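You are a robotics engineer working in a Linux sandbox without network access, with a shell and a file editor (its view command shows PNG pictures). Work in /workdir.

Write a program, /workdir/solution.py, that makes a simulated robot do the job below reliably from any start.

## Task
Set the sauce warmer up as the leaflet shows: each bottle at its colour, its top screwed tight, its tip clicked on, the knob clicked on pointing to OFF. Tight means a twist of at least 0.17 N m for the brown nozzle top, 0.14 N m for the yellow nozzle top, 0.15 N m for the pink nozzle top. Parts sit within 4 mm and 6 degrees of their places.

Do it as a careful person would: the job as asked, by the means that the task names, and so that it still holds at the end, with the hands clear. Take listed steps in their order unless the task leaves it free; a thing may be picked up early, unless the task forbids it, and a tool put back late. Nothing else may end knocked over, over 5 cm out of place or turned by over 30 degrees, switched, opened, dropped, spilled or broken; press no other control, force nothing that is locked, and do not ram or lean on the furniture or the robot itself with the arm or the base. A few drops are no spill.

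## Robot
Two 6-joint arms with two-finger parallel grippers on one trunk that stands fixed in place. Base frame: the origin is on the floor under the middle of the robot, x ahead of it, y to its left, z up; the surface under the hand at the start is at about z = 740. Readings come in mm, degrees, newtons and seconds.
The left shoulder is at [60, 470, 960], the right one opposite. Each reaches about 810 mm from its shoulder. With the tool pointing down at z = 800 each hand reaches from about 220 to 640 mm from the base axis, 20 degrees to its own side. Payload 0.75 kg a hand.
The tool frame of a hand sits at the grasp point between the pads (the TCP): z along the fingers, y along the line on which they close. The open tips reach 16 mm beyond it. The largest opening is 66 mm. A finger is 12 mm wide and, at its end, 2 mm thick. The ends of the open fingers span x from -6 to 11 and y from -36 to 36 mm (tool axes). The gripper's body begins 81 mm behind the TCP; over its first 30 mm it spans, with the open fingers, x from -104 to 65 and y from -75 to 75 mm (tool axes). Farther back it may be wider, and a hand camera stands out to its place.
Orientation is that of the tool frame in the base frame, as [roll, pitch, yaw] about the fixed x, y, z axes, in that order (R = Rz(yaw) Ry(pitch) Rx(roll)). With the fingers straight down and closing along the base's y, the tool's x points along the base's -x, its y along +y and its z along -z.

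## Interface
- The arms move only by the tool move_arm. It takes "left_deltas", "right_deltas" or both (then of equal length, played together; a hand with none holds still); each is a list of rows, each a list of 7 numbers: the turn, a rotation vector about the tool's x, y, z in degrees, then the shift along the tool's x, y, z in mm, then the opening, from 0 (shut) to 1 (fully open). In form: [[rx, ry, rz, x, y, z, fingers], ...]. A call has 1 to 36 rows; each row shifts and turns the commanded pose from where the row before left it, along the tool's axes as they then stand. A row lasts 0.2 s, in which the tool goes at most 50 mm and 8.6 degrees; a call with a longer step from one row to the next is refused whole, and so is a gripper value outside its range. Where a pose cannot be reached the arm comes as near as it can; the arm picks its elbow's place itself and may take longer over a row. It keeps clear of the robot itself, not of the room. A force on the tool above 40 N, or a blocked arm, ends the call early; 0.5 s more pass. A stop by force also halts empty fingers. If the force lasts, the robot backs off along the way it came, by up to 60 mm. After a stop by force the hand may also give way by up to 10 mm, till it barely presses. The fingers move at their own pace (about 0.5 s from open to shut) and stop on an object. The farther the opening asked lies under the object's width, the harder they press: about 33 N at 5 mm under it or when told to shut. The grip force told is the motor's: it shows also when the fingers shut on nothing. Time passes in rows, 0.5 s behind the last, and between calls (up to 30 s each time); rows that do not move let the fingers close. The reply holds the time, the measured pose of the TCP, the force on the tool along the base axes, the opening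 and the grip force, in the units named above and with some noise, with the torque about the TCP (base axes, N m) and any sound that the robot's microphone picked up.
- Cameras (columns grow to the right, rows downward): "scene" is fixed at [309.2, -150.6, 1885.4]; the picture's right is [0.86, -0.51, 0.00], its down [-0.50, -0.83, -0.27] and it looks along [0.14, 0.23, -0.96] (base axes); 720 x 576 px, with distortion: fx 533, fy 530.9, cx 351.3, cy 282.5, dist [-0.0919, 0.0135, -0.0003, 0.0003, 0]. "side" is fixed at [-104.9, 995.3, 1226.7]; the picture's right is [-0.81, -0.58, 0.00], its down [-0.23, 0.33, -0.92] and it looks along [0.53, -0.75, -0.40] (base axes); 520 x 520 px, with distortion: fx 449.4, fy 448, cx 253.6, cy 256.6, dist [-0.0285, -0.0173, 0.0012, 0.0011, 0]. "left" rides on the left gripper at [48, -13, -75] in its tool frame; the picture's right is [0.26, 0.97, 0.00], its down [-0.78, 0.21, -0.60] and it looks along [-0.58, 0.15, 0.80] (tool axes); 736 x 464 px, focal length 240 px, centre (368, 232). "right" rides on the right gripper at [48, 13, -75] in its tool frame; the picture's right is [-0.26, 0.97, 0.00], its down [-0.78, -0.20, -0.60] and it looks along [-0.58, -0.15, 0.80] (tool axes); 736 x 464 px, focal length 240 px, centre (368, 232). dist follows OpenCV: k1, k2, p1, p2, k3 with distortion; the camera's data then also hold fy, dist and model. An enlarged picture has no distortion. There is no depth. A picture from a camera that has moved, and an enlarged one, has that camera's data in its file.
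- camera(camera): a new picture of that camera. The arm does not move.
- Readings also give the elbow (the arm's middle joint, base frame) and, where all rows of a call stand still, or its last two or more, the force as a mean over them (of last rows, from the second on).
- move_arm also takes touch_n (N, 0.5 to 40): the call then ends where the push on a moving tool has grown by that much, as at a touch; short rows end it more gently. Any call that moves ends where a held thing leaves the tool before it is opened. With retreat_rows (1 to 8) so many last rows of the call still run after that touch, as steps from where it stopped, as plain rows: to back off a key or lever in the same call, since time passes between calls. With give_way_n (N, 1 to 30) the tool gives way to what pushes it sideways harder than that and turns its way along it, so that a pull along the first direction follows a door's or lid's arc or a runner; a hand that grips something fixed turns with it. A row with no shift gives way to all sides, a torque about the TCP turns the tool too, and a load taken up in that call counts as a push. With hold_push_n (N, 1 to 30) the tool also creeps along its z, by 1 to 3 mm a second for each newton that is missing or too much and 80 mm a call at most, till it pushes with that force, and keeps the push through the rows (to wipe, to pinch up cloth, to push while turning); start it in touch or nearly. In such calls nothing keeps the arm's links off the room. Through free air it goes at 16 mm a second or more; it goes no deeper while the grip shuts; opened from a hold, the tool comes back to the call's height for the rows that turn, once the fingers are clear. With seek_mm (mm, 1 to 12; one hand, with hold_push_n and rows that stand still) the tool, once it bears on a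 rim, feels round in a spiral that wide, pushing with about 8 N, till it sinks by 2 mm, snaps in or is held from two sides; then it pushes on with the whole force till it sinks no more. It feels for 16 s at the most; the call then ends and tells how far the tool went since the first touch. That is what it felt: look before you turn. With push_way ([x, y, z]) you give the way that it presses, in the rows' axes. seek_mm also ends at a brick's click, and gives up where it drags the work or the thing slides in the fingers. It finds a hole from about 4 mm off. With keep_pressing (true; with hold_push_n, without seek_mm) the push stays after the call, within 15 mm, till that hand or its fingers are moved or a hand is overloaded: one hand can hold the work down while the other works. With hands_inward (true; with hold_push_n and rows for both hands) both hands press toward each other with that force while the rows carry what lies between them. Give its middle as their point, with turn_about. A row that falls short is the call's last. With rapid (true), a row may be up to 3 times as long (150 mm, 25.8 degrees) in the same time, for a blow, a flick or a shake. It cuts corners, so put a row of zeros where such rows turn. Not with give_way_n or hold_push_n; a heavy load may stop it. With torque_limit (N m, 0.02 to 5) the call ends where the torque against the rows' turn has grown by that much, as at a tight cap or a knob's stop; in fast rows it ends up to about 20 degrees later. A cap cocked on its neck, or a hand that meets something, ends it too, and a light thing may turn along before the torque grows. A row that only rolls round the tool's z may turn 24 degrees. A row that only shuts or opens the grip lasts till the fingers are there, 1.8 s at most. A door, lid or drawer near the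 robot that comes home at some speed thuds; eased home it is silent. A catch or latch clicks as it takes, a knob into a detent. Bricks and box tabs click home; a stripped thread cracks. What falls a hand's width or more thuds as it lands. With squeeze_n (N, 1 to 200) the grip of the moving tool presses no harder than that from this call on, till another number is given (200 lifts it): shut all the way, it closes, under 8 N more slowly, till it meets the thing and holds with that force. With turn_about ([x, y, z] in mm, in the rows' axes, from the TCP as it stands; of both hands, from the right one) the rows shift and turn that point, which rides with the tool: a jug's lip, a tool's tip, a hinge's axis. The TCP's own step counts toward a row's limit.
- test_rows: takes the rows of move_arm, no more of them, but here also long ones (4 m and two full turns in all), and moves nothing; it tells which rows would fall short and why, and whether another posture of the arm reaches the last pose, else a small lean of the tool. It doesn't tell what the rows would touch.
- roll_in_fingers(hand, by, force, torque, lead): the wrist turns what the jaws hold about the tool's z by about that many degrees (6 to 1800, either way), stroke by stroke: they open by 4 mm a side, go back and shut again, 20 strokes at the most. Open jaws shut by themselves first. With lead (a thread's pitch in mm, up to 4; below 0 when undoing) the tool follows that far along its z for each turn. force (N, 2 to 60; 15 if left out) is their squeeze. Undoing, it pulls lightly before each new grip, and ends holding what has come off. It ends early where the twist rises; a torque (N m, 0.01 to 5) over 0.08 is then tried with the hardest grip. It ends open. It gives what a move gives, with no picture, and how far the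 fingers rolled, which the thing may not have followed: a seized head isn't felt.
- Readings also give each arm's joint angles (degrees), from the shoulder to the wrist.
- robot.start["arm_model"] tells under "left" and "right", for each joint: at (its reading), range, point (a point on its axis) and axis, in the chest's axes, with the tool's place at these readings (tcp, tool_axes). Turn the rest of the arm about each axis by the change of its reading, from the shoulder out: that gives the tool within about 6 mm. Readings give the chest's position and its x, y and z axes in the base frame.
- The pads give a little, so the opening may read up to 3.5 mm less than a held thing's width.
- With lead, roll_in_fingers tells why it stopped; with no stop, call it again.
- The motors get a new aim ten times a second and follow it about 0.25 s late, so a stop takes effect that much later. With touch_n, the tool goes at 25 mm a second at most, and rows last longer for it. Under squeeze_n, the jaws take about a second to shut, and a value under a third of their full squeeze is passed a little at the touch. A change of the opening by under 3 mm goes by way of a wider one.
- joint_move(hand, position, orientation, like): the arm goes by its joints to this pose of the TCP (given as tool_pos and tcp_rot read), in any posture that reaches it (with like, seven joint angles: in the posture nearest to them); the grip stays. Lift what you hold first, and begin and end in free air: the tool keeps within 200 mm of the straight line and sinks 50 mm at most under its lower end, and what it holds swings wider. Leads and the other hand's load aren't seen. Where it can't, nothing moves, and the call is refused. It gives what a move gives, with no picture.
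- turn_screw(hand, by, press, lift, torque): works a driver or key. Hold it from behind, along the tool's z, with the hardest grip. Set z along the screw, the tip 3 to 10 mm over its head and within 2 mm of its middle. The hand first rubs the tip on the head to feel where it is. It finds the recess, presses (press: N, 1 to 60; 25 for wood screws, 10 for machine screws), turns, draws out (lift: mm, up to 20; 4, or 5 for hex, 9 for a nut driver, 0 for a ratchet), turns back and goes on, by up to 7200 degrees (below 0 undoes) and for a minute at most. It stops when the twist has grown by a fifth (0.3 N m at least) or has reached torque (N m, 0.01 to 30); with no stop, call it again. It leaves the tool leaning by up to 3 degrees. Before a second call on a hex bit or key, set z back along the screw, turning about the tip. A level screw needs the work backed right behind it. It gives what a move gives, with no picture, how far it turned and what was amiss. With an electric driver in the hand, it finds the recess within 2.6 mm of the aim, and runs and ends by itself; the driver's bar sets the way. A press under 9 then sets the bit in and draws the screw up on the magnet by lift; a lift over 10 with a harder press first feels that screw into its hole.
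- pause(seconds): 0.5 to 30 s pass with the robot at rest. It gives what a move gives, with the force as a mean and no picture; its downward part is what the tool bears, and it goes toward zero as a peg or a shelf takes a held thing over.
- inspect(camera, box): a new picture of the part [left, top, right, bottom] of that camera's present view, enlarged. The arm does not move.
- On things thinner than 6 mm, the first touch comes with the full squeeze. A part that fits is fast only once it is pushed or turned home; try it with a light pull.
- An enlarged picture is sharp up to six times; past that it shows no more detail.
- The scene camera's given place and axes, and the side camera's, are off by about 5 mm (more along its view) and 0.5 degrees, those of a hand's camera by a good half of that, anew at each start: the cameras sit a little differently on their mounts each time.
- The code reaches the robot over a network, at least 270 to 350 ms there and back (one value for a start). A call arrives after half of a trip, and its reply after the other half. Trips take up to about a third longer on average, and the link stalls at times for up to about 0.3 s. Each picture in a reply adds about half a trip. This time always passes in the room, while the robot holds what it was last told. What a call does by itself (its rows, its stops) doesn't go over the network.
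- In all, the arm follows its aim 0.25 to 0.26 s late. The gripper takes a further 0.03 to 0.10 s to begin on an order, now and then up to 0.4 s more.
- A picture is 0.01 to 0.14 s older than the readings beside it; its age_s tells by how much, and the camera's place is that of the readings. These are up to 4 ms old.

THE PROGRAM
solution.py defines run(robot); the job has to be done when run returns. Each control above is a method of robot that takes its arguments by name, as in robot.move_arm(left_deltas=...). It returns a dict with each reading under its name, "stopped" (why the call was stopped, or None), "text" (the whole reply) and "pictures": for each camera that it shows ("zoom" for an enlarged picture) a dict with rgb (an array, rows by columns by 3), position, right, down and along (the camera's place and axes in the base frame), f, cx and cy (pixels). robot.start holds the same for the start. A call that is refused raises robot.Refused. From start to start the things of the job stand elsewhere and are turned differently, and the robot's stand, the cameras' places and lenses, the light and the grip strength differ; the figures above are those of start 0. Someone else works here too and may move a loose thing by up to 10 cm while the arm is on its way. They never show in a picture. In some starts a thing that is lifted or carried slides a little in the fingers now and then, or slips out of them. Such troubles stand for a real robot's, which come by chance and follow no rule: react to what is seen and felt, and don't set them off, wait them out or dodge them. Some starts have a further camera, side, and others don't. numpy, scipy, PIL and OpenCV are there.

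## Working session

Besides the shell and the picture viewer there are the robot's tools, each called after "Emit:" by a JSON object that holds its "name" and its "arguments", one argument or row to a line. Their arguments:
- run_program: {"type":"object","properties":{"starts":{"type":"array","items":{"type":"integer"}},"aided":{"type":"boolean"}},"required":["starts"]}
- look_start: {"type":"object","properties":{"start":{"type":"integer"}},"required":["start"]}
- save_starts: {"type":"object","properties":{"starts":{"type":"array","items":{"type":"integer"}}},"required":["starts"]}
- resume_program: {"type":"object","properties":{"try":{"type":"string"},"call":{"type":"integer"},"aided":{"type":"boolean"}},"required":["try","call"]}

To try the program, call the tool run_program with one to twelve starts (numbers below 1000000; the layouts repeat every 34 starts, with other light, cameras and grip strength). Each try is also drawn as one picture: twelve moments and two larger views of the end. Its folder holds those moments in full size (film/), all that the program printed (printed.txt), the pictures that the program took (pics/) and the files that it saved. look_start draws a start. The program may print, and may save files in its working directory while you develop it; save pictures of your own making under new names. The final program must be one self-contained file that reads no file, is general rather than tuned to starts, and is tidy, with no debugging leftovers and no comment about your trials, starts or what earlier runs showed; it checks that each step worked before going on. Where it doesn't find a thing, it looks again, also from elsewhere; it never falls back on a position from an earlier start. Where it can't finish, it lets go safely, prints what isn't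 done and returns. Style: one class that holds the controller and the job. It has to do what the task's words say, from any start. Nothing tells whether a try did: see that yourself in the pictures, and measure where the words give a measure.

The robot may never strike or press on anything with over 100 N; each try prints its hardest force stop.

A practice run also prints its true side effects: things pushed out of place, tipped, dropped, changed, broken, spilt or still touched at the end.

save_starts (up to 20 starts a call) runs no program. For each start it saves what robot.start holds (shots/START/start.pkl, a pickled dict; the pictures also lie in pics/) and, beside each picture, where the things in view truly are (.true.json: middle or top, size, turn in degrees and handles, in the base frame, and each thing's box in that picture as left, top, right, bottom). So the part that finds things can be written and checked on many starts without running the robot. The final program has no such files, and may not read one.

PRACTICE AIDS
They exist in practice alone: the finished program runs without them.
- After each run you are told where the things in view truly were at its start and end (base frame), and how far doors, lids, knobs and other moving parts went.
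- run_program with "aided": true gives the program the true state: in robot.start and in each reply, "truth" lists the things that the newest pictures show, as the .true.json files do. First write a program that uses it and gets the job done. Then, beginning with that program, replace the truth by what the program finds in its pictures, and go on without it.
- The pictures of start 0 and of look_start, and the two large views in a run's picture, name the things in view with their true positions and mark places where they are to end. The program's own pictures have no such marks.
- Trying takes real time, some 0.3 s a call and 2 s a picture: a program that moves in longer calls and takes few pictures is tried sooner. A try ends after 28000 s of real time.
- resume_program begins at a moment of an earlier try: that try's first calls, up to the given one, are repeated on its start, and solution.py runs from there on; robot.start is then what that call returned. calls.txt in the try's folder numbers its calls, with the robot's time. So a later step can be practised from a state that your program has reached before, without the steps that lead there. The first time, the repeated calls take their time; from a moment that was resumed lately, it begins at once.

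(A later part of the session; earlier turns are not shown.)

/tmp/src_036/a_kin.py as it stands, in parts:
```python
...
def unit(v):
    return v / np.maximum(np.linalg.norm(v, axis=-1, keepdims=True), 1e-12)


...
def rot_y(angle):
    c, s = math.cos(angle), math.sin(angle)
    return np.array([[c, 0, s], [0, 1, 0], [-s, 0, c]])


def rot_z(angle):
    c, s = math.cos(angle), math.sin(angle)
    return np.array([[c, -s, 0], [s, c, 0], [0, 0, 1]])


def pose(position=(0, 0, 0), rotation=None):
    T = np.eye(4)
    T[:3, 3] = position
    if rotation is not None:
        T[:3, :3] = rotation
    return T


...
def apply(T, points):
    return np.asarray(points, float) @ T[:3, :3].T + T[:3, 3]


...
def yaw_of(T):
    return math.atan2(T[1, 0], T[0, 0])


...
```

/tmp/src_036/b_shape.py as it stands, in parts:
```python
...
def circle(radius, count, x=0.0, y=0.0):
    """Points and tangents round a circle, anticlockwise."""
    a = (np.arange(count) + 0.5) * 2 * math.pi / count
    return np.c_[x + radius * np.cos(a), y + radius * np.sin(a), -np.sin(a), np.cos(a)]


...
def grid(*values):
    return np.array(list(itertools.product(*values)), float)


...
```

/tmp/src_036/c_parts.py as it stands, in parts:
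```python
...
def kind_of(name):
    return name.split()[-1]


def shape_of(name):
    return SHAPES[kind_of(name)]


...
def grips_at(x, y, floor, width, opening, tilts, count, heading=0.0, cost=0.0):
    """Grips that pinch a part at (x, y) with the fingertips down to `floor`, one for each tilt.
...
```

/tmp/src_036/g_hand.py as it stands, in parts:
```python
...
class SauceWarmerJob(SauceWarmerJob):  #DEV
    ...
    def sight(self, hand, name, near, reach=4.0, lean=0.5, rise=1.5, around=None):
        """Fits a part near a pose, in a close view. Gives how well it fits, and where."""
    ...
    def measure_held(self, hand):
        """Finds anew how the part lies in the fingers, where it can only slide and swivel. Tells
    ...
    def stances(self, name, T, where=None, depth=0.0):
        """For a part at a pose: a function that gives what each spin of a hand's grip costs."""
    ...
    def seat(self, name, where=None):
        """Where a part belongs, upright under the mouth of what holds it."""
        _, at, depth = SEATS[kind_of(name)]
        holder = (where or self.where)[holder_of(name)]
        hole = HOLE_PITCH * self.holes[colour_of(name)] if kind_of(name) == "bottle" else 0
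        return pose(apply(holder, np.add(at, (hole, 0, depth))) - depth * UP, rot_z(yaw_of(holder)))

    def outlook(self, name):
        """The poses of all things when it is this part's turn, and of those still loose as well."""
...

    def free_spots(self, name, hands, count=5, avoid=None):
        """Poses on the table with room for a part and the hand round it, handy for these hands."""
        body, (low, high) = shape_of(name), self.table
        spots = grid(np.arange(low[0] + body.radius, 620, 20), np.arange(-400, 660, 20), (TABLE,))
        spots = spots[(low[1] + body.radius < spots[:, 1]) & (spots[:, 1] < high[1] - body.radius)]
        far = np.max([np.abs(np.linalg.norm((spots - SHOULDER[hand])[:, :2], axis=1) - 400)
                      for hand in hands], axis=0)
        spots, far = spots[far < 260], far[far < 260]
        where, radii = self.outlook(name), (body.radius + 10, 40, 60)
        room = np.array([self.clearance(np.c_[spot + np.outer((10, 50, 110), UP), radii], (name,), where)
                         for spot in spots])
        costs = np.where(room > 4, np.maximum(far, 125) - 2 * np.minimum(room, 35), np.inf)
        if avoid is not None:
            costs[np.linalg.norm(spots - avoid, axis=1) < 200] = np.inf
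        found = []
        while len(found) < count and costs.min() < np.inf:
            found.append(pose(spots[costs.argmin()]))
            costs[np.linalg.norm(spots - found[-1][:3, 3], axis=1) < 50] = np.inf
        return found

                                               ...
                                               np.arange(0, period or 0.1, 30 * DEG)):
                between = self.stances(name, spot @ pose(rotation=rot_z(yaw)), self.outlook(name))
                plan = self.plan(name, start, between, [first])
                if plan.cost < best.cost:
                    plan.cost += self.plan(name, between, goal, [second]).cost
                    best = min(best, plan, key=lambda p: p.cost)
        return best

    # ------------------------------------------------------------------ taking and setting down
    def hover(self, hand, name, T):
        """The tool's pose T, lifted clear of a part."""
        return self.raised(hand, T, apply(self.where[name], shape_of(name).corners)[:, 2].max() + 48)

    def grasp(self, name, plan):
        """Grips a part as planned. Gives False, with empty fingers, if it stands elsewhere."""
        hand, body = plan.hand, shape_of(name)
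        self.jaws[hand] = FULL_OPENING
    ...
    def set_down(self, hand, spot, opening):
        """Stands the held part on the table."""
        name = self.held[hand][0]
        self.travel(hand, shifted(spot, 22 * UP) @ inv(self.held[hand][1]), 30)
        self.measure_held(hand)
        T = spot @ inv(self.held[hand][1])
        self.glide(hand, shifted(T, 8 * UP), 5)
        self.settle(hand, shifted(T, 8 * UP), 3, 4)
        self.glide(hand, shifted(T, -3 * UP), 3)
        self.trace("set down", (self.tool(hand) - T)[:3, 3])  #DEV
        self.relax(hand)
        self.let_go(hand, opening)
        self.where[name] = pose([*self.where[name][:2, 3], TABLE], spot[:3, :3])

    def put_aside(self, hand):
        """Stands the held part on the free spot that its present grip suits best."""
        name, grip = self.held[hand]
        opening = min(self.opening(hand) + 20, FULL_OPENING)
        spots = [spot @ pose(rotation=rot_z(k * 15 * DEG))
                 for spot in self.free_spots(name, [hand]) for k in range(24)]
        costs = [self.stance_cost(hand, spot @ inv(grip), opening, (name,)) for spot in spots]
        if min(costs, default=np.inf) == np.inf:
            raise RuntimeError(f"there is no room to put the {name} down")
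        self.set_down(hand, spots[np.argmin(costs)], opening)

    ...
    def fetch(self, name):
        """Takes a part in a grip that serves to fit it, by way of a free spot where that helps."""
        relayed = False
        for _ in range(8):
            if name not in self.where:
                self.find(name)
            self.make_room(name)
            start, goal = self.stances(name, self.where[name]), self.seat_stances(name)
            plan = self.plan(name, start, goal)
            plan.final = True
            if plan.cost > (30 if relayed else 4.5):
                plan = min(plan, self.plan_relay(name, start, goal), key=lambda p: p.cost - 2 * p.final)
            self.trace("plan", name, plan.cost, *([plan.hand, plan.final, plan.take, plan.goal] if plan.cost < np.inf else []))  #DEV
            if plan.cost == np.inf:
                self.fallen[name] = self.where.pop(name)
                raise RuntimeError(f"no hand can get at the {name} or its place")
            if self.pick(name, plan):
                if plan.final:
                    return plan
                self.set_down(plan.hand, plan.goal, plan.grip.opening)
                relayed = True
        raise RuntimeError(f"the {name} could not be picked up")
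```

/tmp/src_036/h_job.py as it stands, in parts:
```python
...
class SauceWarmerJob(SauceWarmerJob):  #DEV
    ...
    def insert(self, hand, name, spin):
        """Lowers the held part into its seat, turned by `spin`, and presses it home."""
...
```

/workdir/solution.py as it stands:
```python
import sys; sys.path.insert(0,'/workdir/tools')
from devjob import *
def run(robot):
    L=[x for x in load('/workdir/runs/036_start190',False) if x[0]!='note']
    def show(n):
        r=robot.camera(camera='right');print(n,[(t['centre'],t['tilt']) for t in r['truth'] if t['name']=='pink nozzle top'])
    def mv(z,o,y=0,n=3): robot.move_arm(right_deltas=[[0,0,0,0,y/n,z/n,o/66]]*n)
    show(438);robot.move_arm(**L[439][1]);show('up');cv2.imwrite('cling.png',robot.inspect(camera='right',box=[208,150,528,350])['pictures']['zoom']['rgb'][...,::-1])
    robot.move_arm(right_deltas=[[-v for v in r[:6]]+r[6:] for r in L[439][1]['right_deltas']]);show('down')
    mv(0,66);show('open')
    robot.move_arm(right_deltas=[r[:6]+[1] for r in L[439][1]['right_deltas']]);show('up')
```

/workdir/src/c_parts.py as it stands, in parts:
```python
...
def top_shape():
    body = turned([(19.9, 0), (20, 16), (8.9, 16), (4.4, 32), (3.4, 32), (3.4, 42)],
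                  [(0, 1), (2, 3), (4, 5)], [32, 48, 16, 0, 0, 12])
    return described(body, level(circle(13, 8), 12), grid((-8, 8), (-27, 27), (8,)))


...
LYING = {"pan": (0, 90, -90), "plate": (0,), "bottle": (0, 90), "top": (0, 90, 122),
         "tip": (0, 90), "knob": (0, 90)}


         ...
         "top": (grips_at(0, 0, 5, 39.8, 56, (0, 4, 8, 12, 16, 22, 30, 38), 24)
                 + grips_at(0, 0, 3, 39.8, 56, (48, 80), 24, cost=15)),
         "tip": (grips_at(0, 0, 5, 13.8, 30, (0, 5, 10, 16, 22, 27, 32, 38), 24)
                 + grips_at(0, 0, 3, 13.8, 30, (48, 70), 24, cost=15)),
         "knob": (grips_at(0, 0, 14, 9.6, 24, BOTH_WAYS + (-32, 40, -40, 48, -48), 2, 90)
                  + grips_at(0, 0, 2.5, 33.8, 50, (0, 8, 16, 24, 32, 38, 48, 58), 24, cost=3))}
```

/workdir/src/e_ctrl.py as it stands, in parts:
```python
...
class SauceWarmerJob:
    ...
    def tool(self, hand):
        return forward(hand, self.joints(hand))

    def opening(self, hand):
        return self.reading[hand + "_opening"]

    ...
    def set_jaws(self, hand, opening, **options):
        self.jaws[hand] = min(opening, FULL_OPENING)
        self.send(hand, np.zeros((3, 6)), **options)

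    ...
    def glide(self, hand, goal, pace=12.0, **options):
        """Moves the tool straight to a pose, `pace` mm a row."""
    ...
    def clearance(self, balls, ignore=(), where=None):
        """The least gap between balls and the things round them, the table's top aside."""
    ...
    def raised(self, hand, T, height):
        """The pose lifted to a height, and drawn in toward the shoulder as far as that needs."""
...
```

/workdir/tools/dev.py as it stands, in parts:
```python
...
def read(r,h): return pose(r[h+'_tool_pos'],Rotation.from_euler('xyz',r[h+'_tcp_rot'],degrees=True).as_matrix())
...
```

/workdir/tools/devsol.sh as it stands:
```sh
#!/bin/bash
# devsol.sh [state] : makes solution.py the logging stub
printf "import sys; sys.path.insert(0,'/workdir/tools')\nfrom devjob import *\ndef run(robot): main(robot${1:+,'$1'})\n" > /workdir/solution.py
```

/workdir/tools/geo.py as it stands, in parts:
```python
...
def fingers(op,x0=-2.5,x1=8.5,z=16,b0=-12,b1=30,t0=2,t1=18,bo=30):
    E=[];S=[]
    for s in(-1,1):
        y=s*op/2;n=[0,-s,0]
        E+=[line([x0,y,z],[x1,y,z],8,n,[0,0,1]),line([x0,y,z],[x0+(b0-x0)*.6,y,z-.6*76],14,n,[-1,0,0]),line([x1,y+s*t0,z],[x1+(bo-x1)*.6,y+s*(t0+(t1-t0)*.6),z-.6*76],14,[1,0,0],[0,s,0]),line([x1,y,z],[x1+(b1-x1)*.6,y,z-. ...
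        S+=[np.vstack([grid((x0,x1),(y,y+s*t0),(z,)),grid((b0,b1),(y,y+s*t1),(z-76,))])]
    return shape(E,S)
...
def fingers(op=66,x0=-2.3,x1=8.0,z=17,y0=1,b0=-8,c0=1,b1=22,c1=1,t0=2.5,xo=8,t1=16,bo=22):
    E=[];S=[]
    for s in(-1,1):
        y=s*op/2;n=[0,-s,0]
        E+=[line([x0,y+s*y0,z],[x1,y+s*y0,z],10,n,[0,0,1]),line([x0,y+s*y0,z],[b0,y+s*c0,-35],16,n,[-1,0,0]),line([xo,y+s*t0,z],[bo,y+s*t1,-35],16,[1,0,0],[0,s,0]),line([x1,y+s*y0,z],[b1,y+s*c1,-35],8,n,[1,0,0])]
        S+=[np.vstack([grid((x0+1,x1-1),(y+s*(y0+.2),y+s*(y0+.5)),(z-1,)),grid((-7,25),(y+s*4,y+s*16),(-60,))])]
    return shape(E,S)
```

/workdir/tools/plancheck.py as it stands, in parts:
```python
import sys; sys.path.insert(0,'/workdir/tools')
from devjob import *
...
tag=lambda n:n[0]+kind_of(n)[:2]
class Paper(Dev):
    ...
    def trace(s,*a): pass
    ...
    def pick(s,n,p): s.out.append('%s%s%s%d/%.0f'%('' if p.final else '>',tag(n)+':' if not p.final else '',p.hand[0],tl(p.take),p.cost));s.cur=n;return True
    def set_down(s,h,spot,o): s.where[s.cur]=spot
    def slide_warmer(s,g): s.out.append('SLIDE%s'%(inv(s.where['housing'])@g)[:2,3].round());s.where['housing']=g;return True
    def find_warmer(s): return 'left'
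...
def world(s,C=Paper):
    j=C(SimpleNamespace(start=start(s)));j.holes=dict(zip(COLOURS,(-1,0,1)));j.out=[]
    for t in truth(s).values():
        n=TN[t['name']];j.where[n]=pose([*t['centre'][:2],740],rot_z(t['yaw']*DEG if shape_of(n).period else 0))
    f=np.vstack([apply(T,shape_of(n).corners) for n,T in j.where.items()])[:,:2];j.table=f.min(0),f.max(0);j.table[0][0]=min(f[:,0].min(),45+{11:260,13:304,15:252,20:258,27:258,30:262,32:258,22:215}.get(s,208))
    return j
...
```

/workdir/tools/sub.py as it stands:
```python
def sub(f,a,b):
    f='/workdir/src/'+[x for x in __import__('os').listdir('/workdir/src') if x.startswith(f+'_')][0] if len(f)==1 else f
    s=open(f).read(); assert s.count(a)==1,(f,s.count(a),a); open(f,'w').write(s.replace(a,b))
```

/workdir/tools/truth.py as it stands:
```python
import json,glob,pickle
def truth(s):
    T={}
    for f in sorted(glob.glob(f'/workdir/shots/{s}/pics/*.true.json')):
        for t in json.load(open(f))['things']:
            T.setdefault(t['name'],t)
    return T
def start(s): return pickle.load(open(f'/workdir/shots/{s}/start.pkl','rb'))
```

View /workdir/runs/039_start190/cling.png

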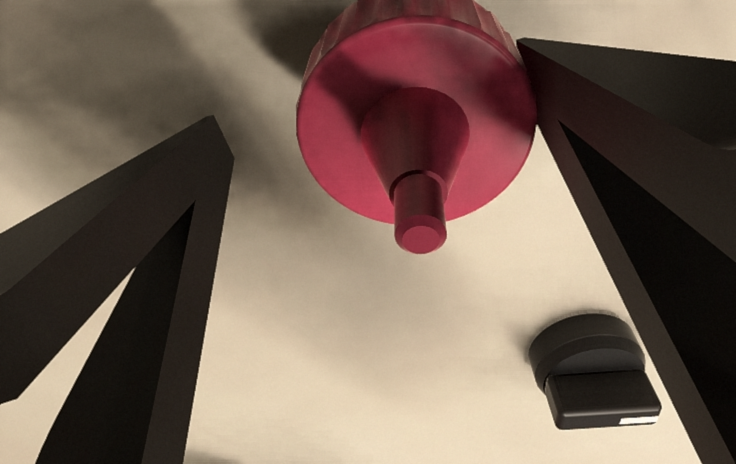

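```bash
cd /workdir && python3 - <<'E'
import sys; sys.path.insert(0,'tools')
from sub import sub
sub('g','''    def let_go(self, hand, opening):
        """Opens the fingers and lifts them clear."""
        name, grip = self.held.pop(hand)
        T = self.tool(hand)
        self.where[name] = T @ grip
        self.set_jaws(hand, opening)
        self.glide(hand, self.raised(hand, T, T[2, 3] + 18), 6, rest=0)
        self.glide(hand, self.hover(hand, name, T))
''','''    def clings(self, hand, name, grip, width):
        """Whether a light, loose part that was let go of hangs on one of the open fingers."""
        if name in self.fitted or shape_of(name).bound > 40 or self.sight(hand, name, self.where[name])[0] > SURE:
            return False
        hanging = [self.tool(hand) @ pose([0, side * (self.opening(hand) - width) / 2, 0]) @ grip
                   for side in (-1, 1)]
        return any(self.sight(hand, name, T)[0] > SURE for T in hanging)

    def let_go(self, hand, opening):
        """Opens the fingers and lifts them clear; what clings to them is lowered and shaken off."""
        name, grip = self.held.pop(hand)
        T, width = self.tool(hand), self.opening(hand)
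        self.where[name] = T @ grip
        for wider in (0, 10, 0, 10):
            self.set_jaws(hand, opening + wider)
            self.glide(hand, self.raised(hand, T, T[2, 3] + 18), 6)
            if not self.clings(hand, name, grip, width):
                break
            self.trace("CLINGS", name)  #DEV
            self.glide(hand, T, 4)
        self.glide(hand, self.hover(hand, name, T))
''')
sub('h',"if hand in self.held and not self.measure_held(hand) and self.opening(hand) < 4:","if hand in self.held and not self.measure_held(hand) and self.opening(hand) < 1:")
sub('h',"        for offset in TRIALS:\n","""        for offset in TRIALS[:1] if name == "pan" else TRIALS:\n""")
sub('h','''        """Lowers the held part into its seat, turned by `spin`, and presses it home."""''','''        """Lowers the held part into its seat, turned by `spin`, and presses it home. The pan gets
        one trial a grip, since the camera can't see it slide along its wall."""''')
E
grep -h "shut" runs/03[56]*/trace.txt runs/029*/trace.txt | awk '$4<5{print $4}' | sort | uniq -c | tr '\n' ' '
cat > tools/lying.py <<'E'
import sys; sys.path.insert(0,'/workdir/tools')
from plancheck import *
name,tilt=sys.argv[1],float(sys.argv[2]);rng=np.random.default_rng(1);out=[]
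for s in range(0,34,int(sys.argv[3]) if len(sys.argv)>3 else 2):
    j=world(s)
    for n in PARTS[:PARTS.index(name)]: j.where[n]=j.seat(n);j.fitted.append(n)
    j.where.pop(name,None)
    while 1:
        p=np.r_[rng.uniform(j.table[0][0],520),rng.uniform(-250,300),760]
        if j.clearance(np.r_[p,shape_of(name).bound][None])>5: break
    T=pose(p,rot_z(rng.uniform(0,6.28))@rot_y(tilt*DEG)@rot_z(rng.uniform(0,6.28)));T[:3,3]-=T[:3,:3]@shape_of(name).middle;T[2,3]+=740-apply(T,shape_of(name).corners)[:,2].min();j.where[name]=T
    try: j.fetch(name)
    except RuntimeError as e: j.out.append('X')
    out.append(' '.join(j.out).replace(tag(name)+':',''))
print(name,tilt,' | '.join(out))
E
(python3 tools/lying.py "yellow top" 122 3; python3 tools/lying.py "yellow top" 90 3 ) & (python3 tools/lying.py "yellow tip" 90 3;python3 tools/lying.py "knob" 90 3;python3 tools/lying.py "yellow bottle" 90 3 ); wait
python3 - <<'E'
import sys; sys.path.insert(0,'tools')
from plancheck import *
o=[]
for s in range(34):
    j=world(s);j.where.pop('pan');a=len(j.free_spots('pan',['left']));j.where['pan']=j.seat('pan');j.fitted=['pan'];j.where.pop('plate');o.append('%d%d'%(a,len(j.free_spots('plate',['left']))))
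print(*o)
E
```

```text
      1 2.40       3 2.50       7 2.60       7 2.70       4 2.80       1 2.90 yellow top 122.0 l80/31 | r80/32 | l80/40 | X | X | X | r80/36 | X | X | r80/31 | X | X
yellow tip 90.0 X | r70/30 | r70/26 | l48/25 | l48/27 | >r48/33 l10/3 | X | >r48/29 l0/1 | X | >r48/26 l0/2 | X | l48/23
yellow top 90.0 l38/10 | >pto:r0/3 >r38/10 l0/2 | l80/29 | >r38/10 l0/1 | l48/31 | >bti:r10/5 >pto:r22/7 >r38/14 l8/2 | >r38/13 l0/1 | >r38/9 l0/1 | l80/29 | >r38/10 l0/1 | >r38/13 l12/2 | X
knob 90.0 X | >r48/27 r24/7 | r48/12 | >l48/20 l24/6 | >l48/21 l24/7 | >r48/20 l32/7 | X | >r48/20 l24/6 | X | >r48/18 l24/6 | X | >l48/19 l24/7
yellow bottle 90.0 >r40/11 l0/1 | l80/16 | l40/8 | >r40/9 l0/1 | >r80/13 l0/1 | >r80/15 l12/2 | l80/18 | l40/9 | l60/15 | l80/17 | l40/10 | l80/14
15 25 02 02 02 12 12 12 03 15 15 05 02 01 13 03 01 24 35 11 05 15 04 05 15 05 02 15 02 14 24 25 04 02
```

```bash
cd /workdir && python3 - <<'E'
import sys; sys.path.insert(0,'tools')
from sub import sub
s=open('src/g_hand.py').read()
a=s.index("    def free_spots(");b=s.index("    # ------------------------------------------------------------------ taking and setting down")
s=s[:a]+'''    def free_spots(self, name, hands, yaws, count, avoid=None):
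        """Poses on the table, at up to `count` places handy for these hands, with room for a part
        turned by one of the yaws and for the hand round it."""
        body, (low, high), where = shape_of(name), self.table, self.outlook(name)
        stretch = round(np.subtract(*body.corners[:, :2].max(0)))
        radius = body.radius - stretch
        balls = np.c_[[-stretch, stretch, 0, 0, 0], np.zeros(5), [10, 10, 10, 50, 110], [radius + 10] * 3 + [40, 60]]

        @functools.cache
        def room(x, y, yaw):
            middles = apply(pose([x, y, TABLE], rot_z(yaw)), balls[:, :3])
            inside = np.all((low + radius - 1 < middles[:, :2]) & (middles[:, :2] < high - radius))
            return self.clearance(np.c_[middles, balls[:, 3]], (name,), where) if inside else 0

        spots = grid(np.arange(low[0] + radius, 680, 20), np.arange(-400, 660, 20))
        far = np.max([np.abs(np.linalg.norm(spots - SHOULDER[hand][:2], axis=1) - 400) for hand in hands], axis=0)
        spots, far = spots[far < 260], far[far < 260]
        rooms = np.array([[room(*spot, yaw if stretch else 0) for yaw in yaws] for spot in spots])
        costs = np.where(rooms.max(1) > 4, np.maximum(far, 125) - 2 * np.minimum(rooms.max(1), 35), np.inf)
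        if avoid is not None:
            costs[np.linalg.norm(spots - avoid[:2], axis=1) < 200] = np.inf
        found = []
        for _ in range(count):
            best = costs.argmin()
            if costs[best] < np.inf:
                found += [pose([*spots[best], TABLE], rot_z(yaw)) for yaw in yaws[rooms[best] > 4]]
                costs[np.linalg.norm(spots - spots[best], axis=1) < 50] = np.inf
        return found

    def plan_relay(self, name, start, goal, avoid=None):
        """The best way to a free spot from which the part can go on to its goal."""
        yaws = np.arange(0, shape_of(name).period or 0.1, 30 * DEG)
        best = SimpleNamespace(cost=np.inf, final=False)
        takers, givers = ([hand for hand in HANDS if self.plan(name, end, end, [hand]).cost < np.inf]
                          for end in (start, goal))
        for first, second in itertools.product(takers, givers):
            for spot in self.free_spots(name, (first, second), yaws, 3, avoid):
                between = self.stances(name, spot, self.outlook(name))
                plan = self.plan(name, start, between, [first])
                if plan.cost < best.cost:
                    plan.cost += self.plan(name, between, goal, [second]).cost
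                    best = min(best, plan, key=lambda p: p.cost)
        return best

    def plan_tumble(self, name, start):
        """For a small part that lies so that no hand can stand it up at once: the best way to lay
        it down more nearly upright, or at least pointing at a shoulder."""
        body, best = shape_of(name), SimpleNamespace(cost=np.inf, final=False)
        roll = rot_z(math.atan2(start.pose[2, 1], -start.pose[2, 0]))
        for hand, tilt in itertools.product(HANDS, (ASLANT[kind_of(name)],) + LYING[kind_of(name)][1:]):
            R = rot_y(tilt * DEG) @ roll
            lying = pose([-R[0] @ body.middle, 0, -np.min(body.corners @ R[2])], R)
            for spot in self.free_spots(name, [hand], np.arange(8) * 45 * DEG, 1):
                plan = self.plan(name, start, self.stances(name, spot @ lying), [hand])
                plan.cost += tilt + 15 * spot[:3, 0] @ unit(spot[:3, 3] - SHOULDER[hand]) * (tilt > 45)
                best = min(best, plan, key=lambda p: p.cost)
        return best

'''+s[b:]
open('src/g_hand.py','w').write(s)
sub('g','''        spots = [spot @ pose(rotation=rot_z(k * 15 * DEG))
                 for spot in self.free_spots(name, [hand]) for k in range(24)]
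''','''        spots = self.free_spots(name, [hand], np.arange(24) * 15 * DEG, 5)
''')
sub('g','''        self.where[name] = pose([*self.where[name][:2, 3], TABLE], spot[:3, :3])
''','''        rest = spot if spot[2, 2] < 0.7 else pose(TABLE * UP, rot_z(yaw_of(spot)))
        self.where[name] = pose([*self.where[name][:2, 3], rest[2, 3]], rest[:3, :3])
''')
sub('g','''        """Stands the held part on the table."""''','''        """Puts the held part on the table."""''')
sub('g','''            self.trace("plan", name''','''            if plan.cost > 30 and kind_of(name) in ASLANT and self.where[name][2, 2] < 0.7:
                tumble = self.plan_tumble(name, start)
                plan = tumble if tumble.cost < (90 if plan.cost < np.inf else np.inf) else plan
            self.trace("plan", name''')
sub('c','''"tip": (0, 90), "knob": (0, 90)}
''','''"tip": (0, 90, 180), "knob": (0, 90, 135)}
ASLANT = {"top": 35, "tip": 12, "knob": 35}                  # tilts from which they fall upright
''')
sub('c','''grips_at(0, 0, 3, 39.8, 56, (48, 80), 24, cost=15)),''','''grips_at(0, 0, 4, 39.8, 56, (48, 80, 120), 24, cost=15)),''')
sub('c','''grips_at(0, 0, 3, 13.8, 30, (48, 70), 24, cost=15)),''','''grips_at(0, 0, 4, 13.8, 30, (48, 70, 90, 135, 170), 24, cost=15)),''')
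sub('c','''(0, 8, 16, 24, 32, 38, 48, 58), 24, cost=3))}''','''(0, 8, 16, 24, 32, 38, 48, 58, 85, 120), 24, cost=3))}''')
sub('c','''[(0, 1), (2, 3), (4, 5)], [32, 48, 16, 0, 0, 12])''','''[(0, 1), (2, 3), (4, 5)], [32, 48, 16, 0, 0, 12], [rim(circle(16.5, 32), 0, -90, -90)])''')
sub('tools/plancheck.py',"s.where[s.cur]=spot\n","s.where[s.cur]=spot if spot[2,2]<.7 else pose([*spot[:2,3],740],rot_z(yaw_of(spot)));s.out[-1]+='@%d'%(math.acos(min(spot[2,2],1))/DEG+.5) if spot[2,2]<.999 else ''\n")
E
(python3 tools/lying.py "yellow top" 122 3; python3 tools/lying.py "yellow top" 90 6;python3 tools/lying.py "knob" 135 6 ) & (python3 tools/lying.py "yellow tip" 90 3;python3 tools/lying.py "knob" 90 6;python3 tools/lying.py "yellow tip" 180 6 ); wait
python3 - <<'E'
import sys; sys.path.insert(0,'tools')
from plancheck import *
o=[];t=time.time()
for s in range(34):
    j=world(s);j.where.pop('pan');o.append(len(j.free_spots('pan',['left'],np.arange(24)*15*DEG,5)))
print(*o,time.time()-t)
E
python3 tools/spot.py $(ls runs/036_start190/spot* | sed 's/runs.//' | head -8) | grep fallen
```

```text
yellow tip 90.0 >pti:l0/3 >l135/140@90 l70/28 | l90/29 | r70/26 | l48/25 | l48/27 | >r48/42@12 >r0/3 l10/3 | r90/31 | >r48/29 l0/1 | l90/33 | >r48/26 l0/2 | l90/30 | l48/23
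yellow top 122.0 >l80/66@35 l0/1 | >r80/66@35 r48/25 | >l80/74@35 l4/1 | >r80/64@35 >r0/2 l0/1 | >r120/109@90 >r80/65@35 l8/2 | >r80/69@35 l48/23 | >r80/66@35 r48/29 | >r80/63@35 l38/7 | >l120/112@90 >l80/63@35 l0/1 | >r80/63@35 l48/24 | >r80/66@35 >r0/3 l12/2 | >r120/112@90 >r38/11 l0/1
yellow top 90.0 l38/10 | >r38/9 l4/1 | l38/11 | l38/9 | >r38/12 l12/2 | >r80/62@35 >r0/3 l12/2
knob 90.0 >l120/128@90 >l85/52@35 l24/7 | >r48/23 r32/8 | r48/12 | >l38/21 r24/7 | >l48/22 l24/6 | >r48/23 l40/10
knob 135.0 >l120/181@135 >r120/101@90 >r85/53@35 >r0/8 l24/6 | >r85/55@35 r24/10 | >r85/52@35 r32/11 | >l85/54@35 r24/7 | >r120/101@90 >r85/53@35 r32/12 | >r85/54@35 >r0/11 l40/10
yellow tip 180.0 >l135/138@90 l70/28 | >r135/115@90 r90/33 | >r135/113@90 >r90/110@90 >r48/26 l0/2 | >r135/115@90 r90/32 | >r135/114@90 >r90/109@90 >r90/110@90 >r90/110@90 >r90/110@90 >r90/110@90 >r90/110@90 >r90/110@90 X | >l135/128@90 l90/31
60 24 22 44 52 42 64 54 48 60 32 20 44 38 54 12 38 68 72 62 22 54 68 36 52 24 24 44 46 62 46 90 30 40 76.76339769363403
  search fallen pink top 0.77 <318.0 1.0 765.1 y-172.3 t54.5>
  search fallen pink top 0.72 <318.3 3.7 763.3 y151.8 t55.1>
  search fallen pink top 0.65 <330.0 -1.6 745.6 y108.4 t21.5>
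  search fallen pink top 0.69 <328.9 -8.6 746.2 y102.2 t28.4>
  search fallen pink top 0.70 <329.5 -8.3 745.9 y111.2 t27.9>
  search fallen pink top 0.77 <319.0 0.7 763.6 y-177.5 t53.9>
  search fallen pink top 0.69 <326.8 -5.5 747.0 y113.5 t14.3>
  search fallen pink top 0.69 <328.8 -3.9 745.1 y-168.6 t12.3>
```

```bash
cd /workdir && ls && ls src tools && wc -l src/* && cat tools/devsol.sh && cat tools/plancheck.py | head -60
```

```text
pics
runs
shots
solution.py
src
start0
tools
view
src:
__pycache__
a_kin.py
b_shape.py
c_parts.py
d_see.py
e_ctrl.py
f_look.py
g_hand.py
h_job.py

tools:
__pycache__
boxfit.py
build.py
bundle.py
calls.py
dev.py
devjob.py
devsol.sh
f1.py
f2.py
geo.py
hchk.py
kinfit.py
lying.py
mont.py
moves.py
ortho0.py
plancheck.py
play.py
refine.py
refit.py
replay.py
scr.py
servo.py
servo2.py
servo3.py
shake.py
spot.py
sub.py
t1.py
t2.py
tab2.py
tables.py
tr.sh
truth.py
      0 src/__pycache__
    133 src/a_kin.py
    118 src/b_shape.py
    204 src/c_parts.py
    346 src/d_see.py
    278 src/e_ctrl.py
    343 src/f_look.py
    447 src/g_hand.py
    388 src/h_job.py
   2257 totalwc: src/__pycache__: Is a directory
```

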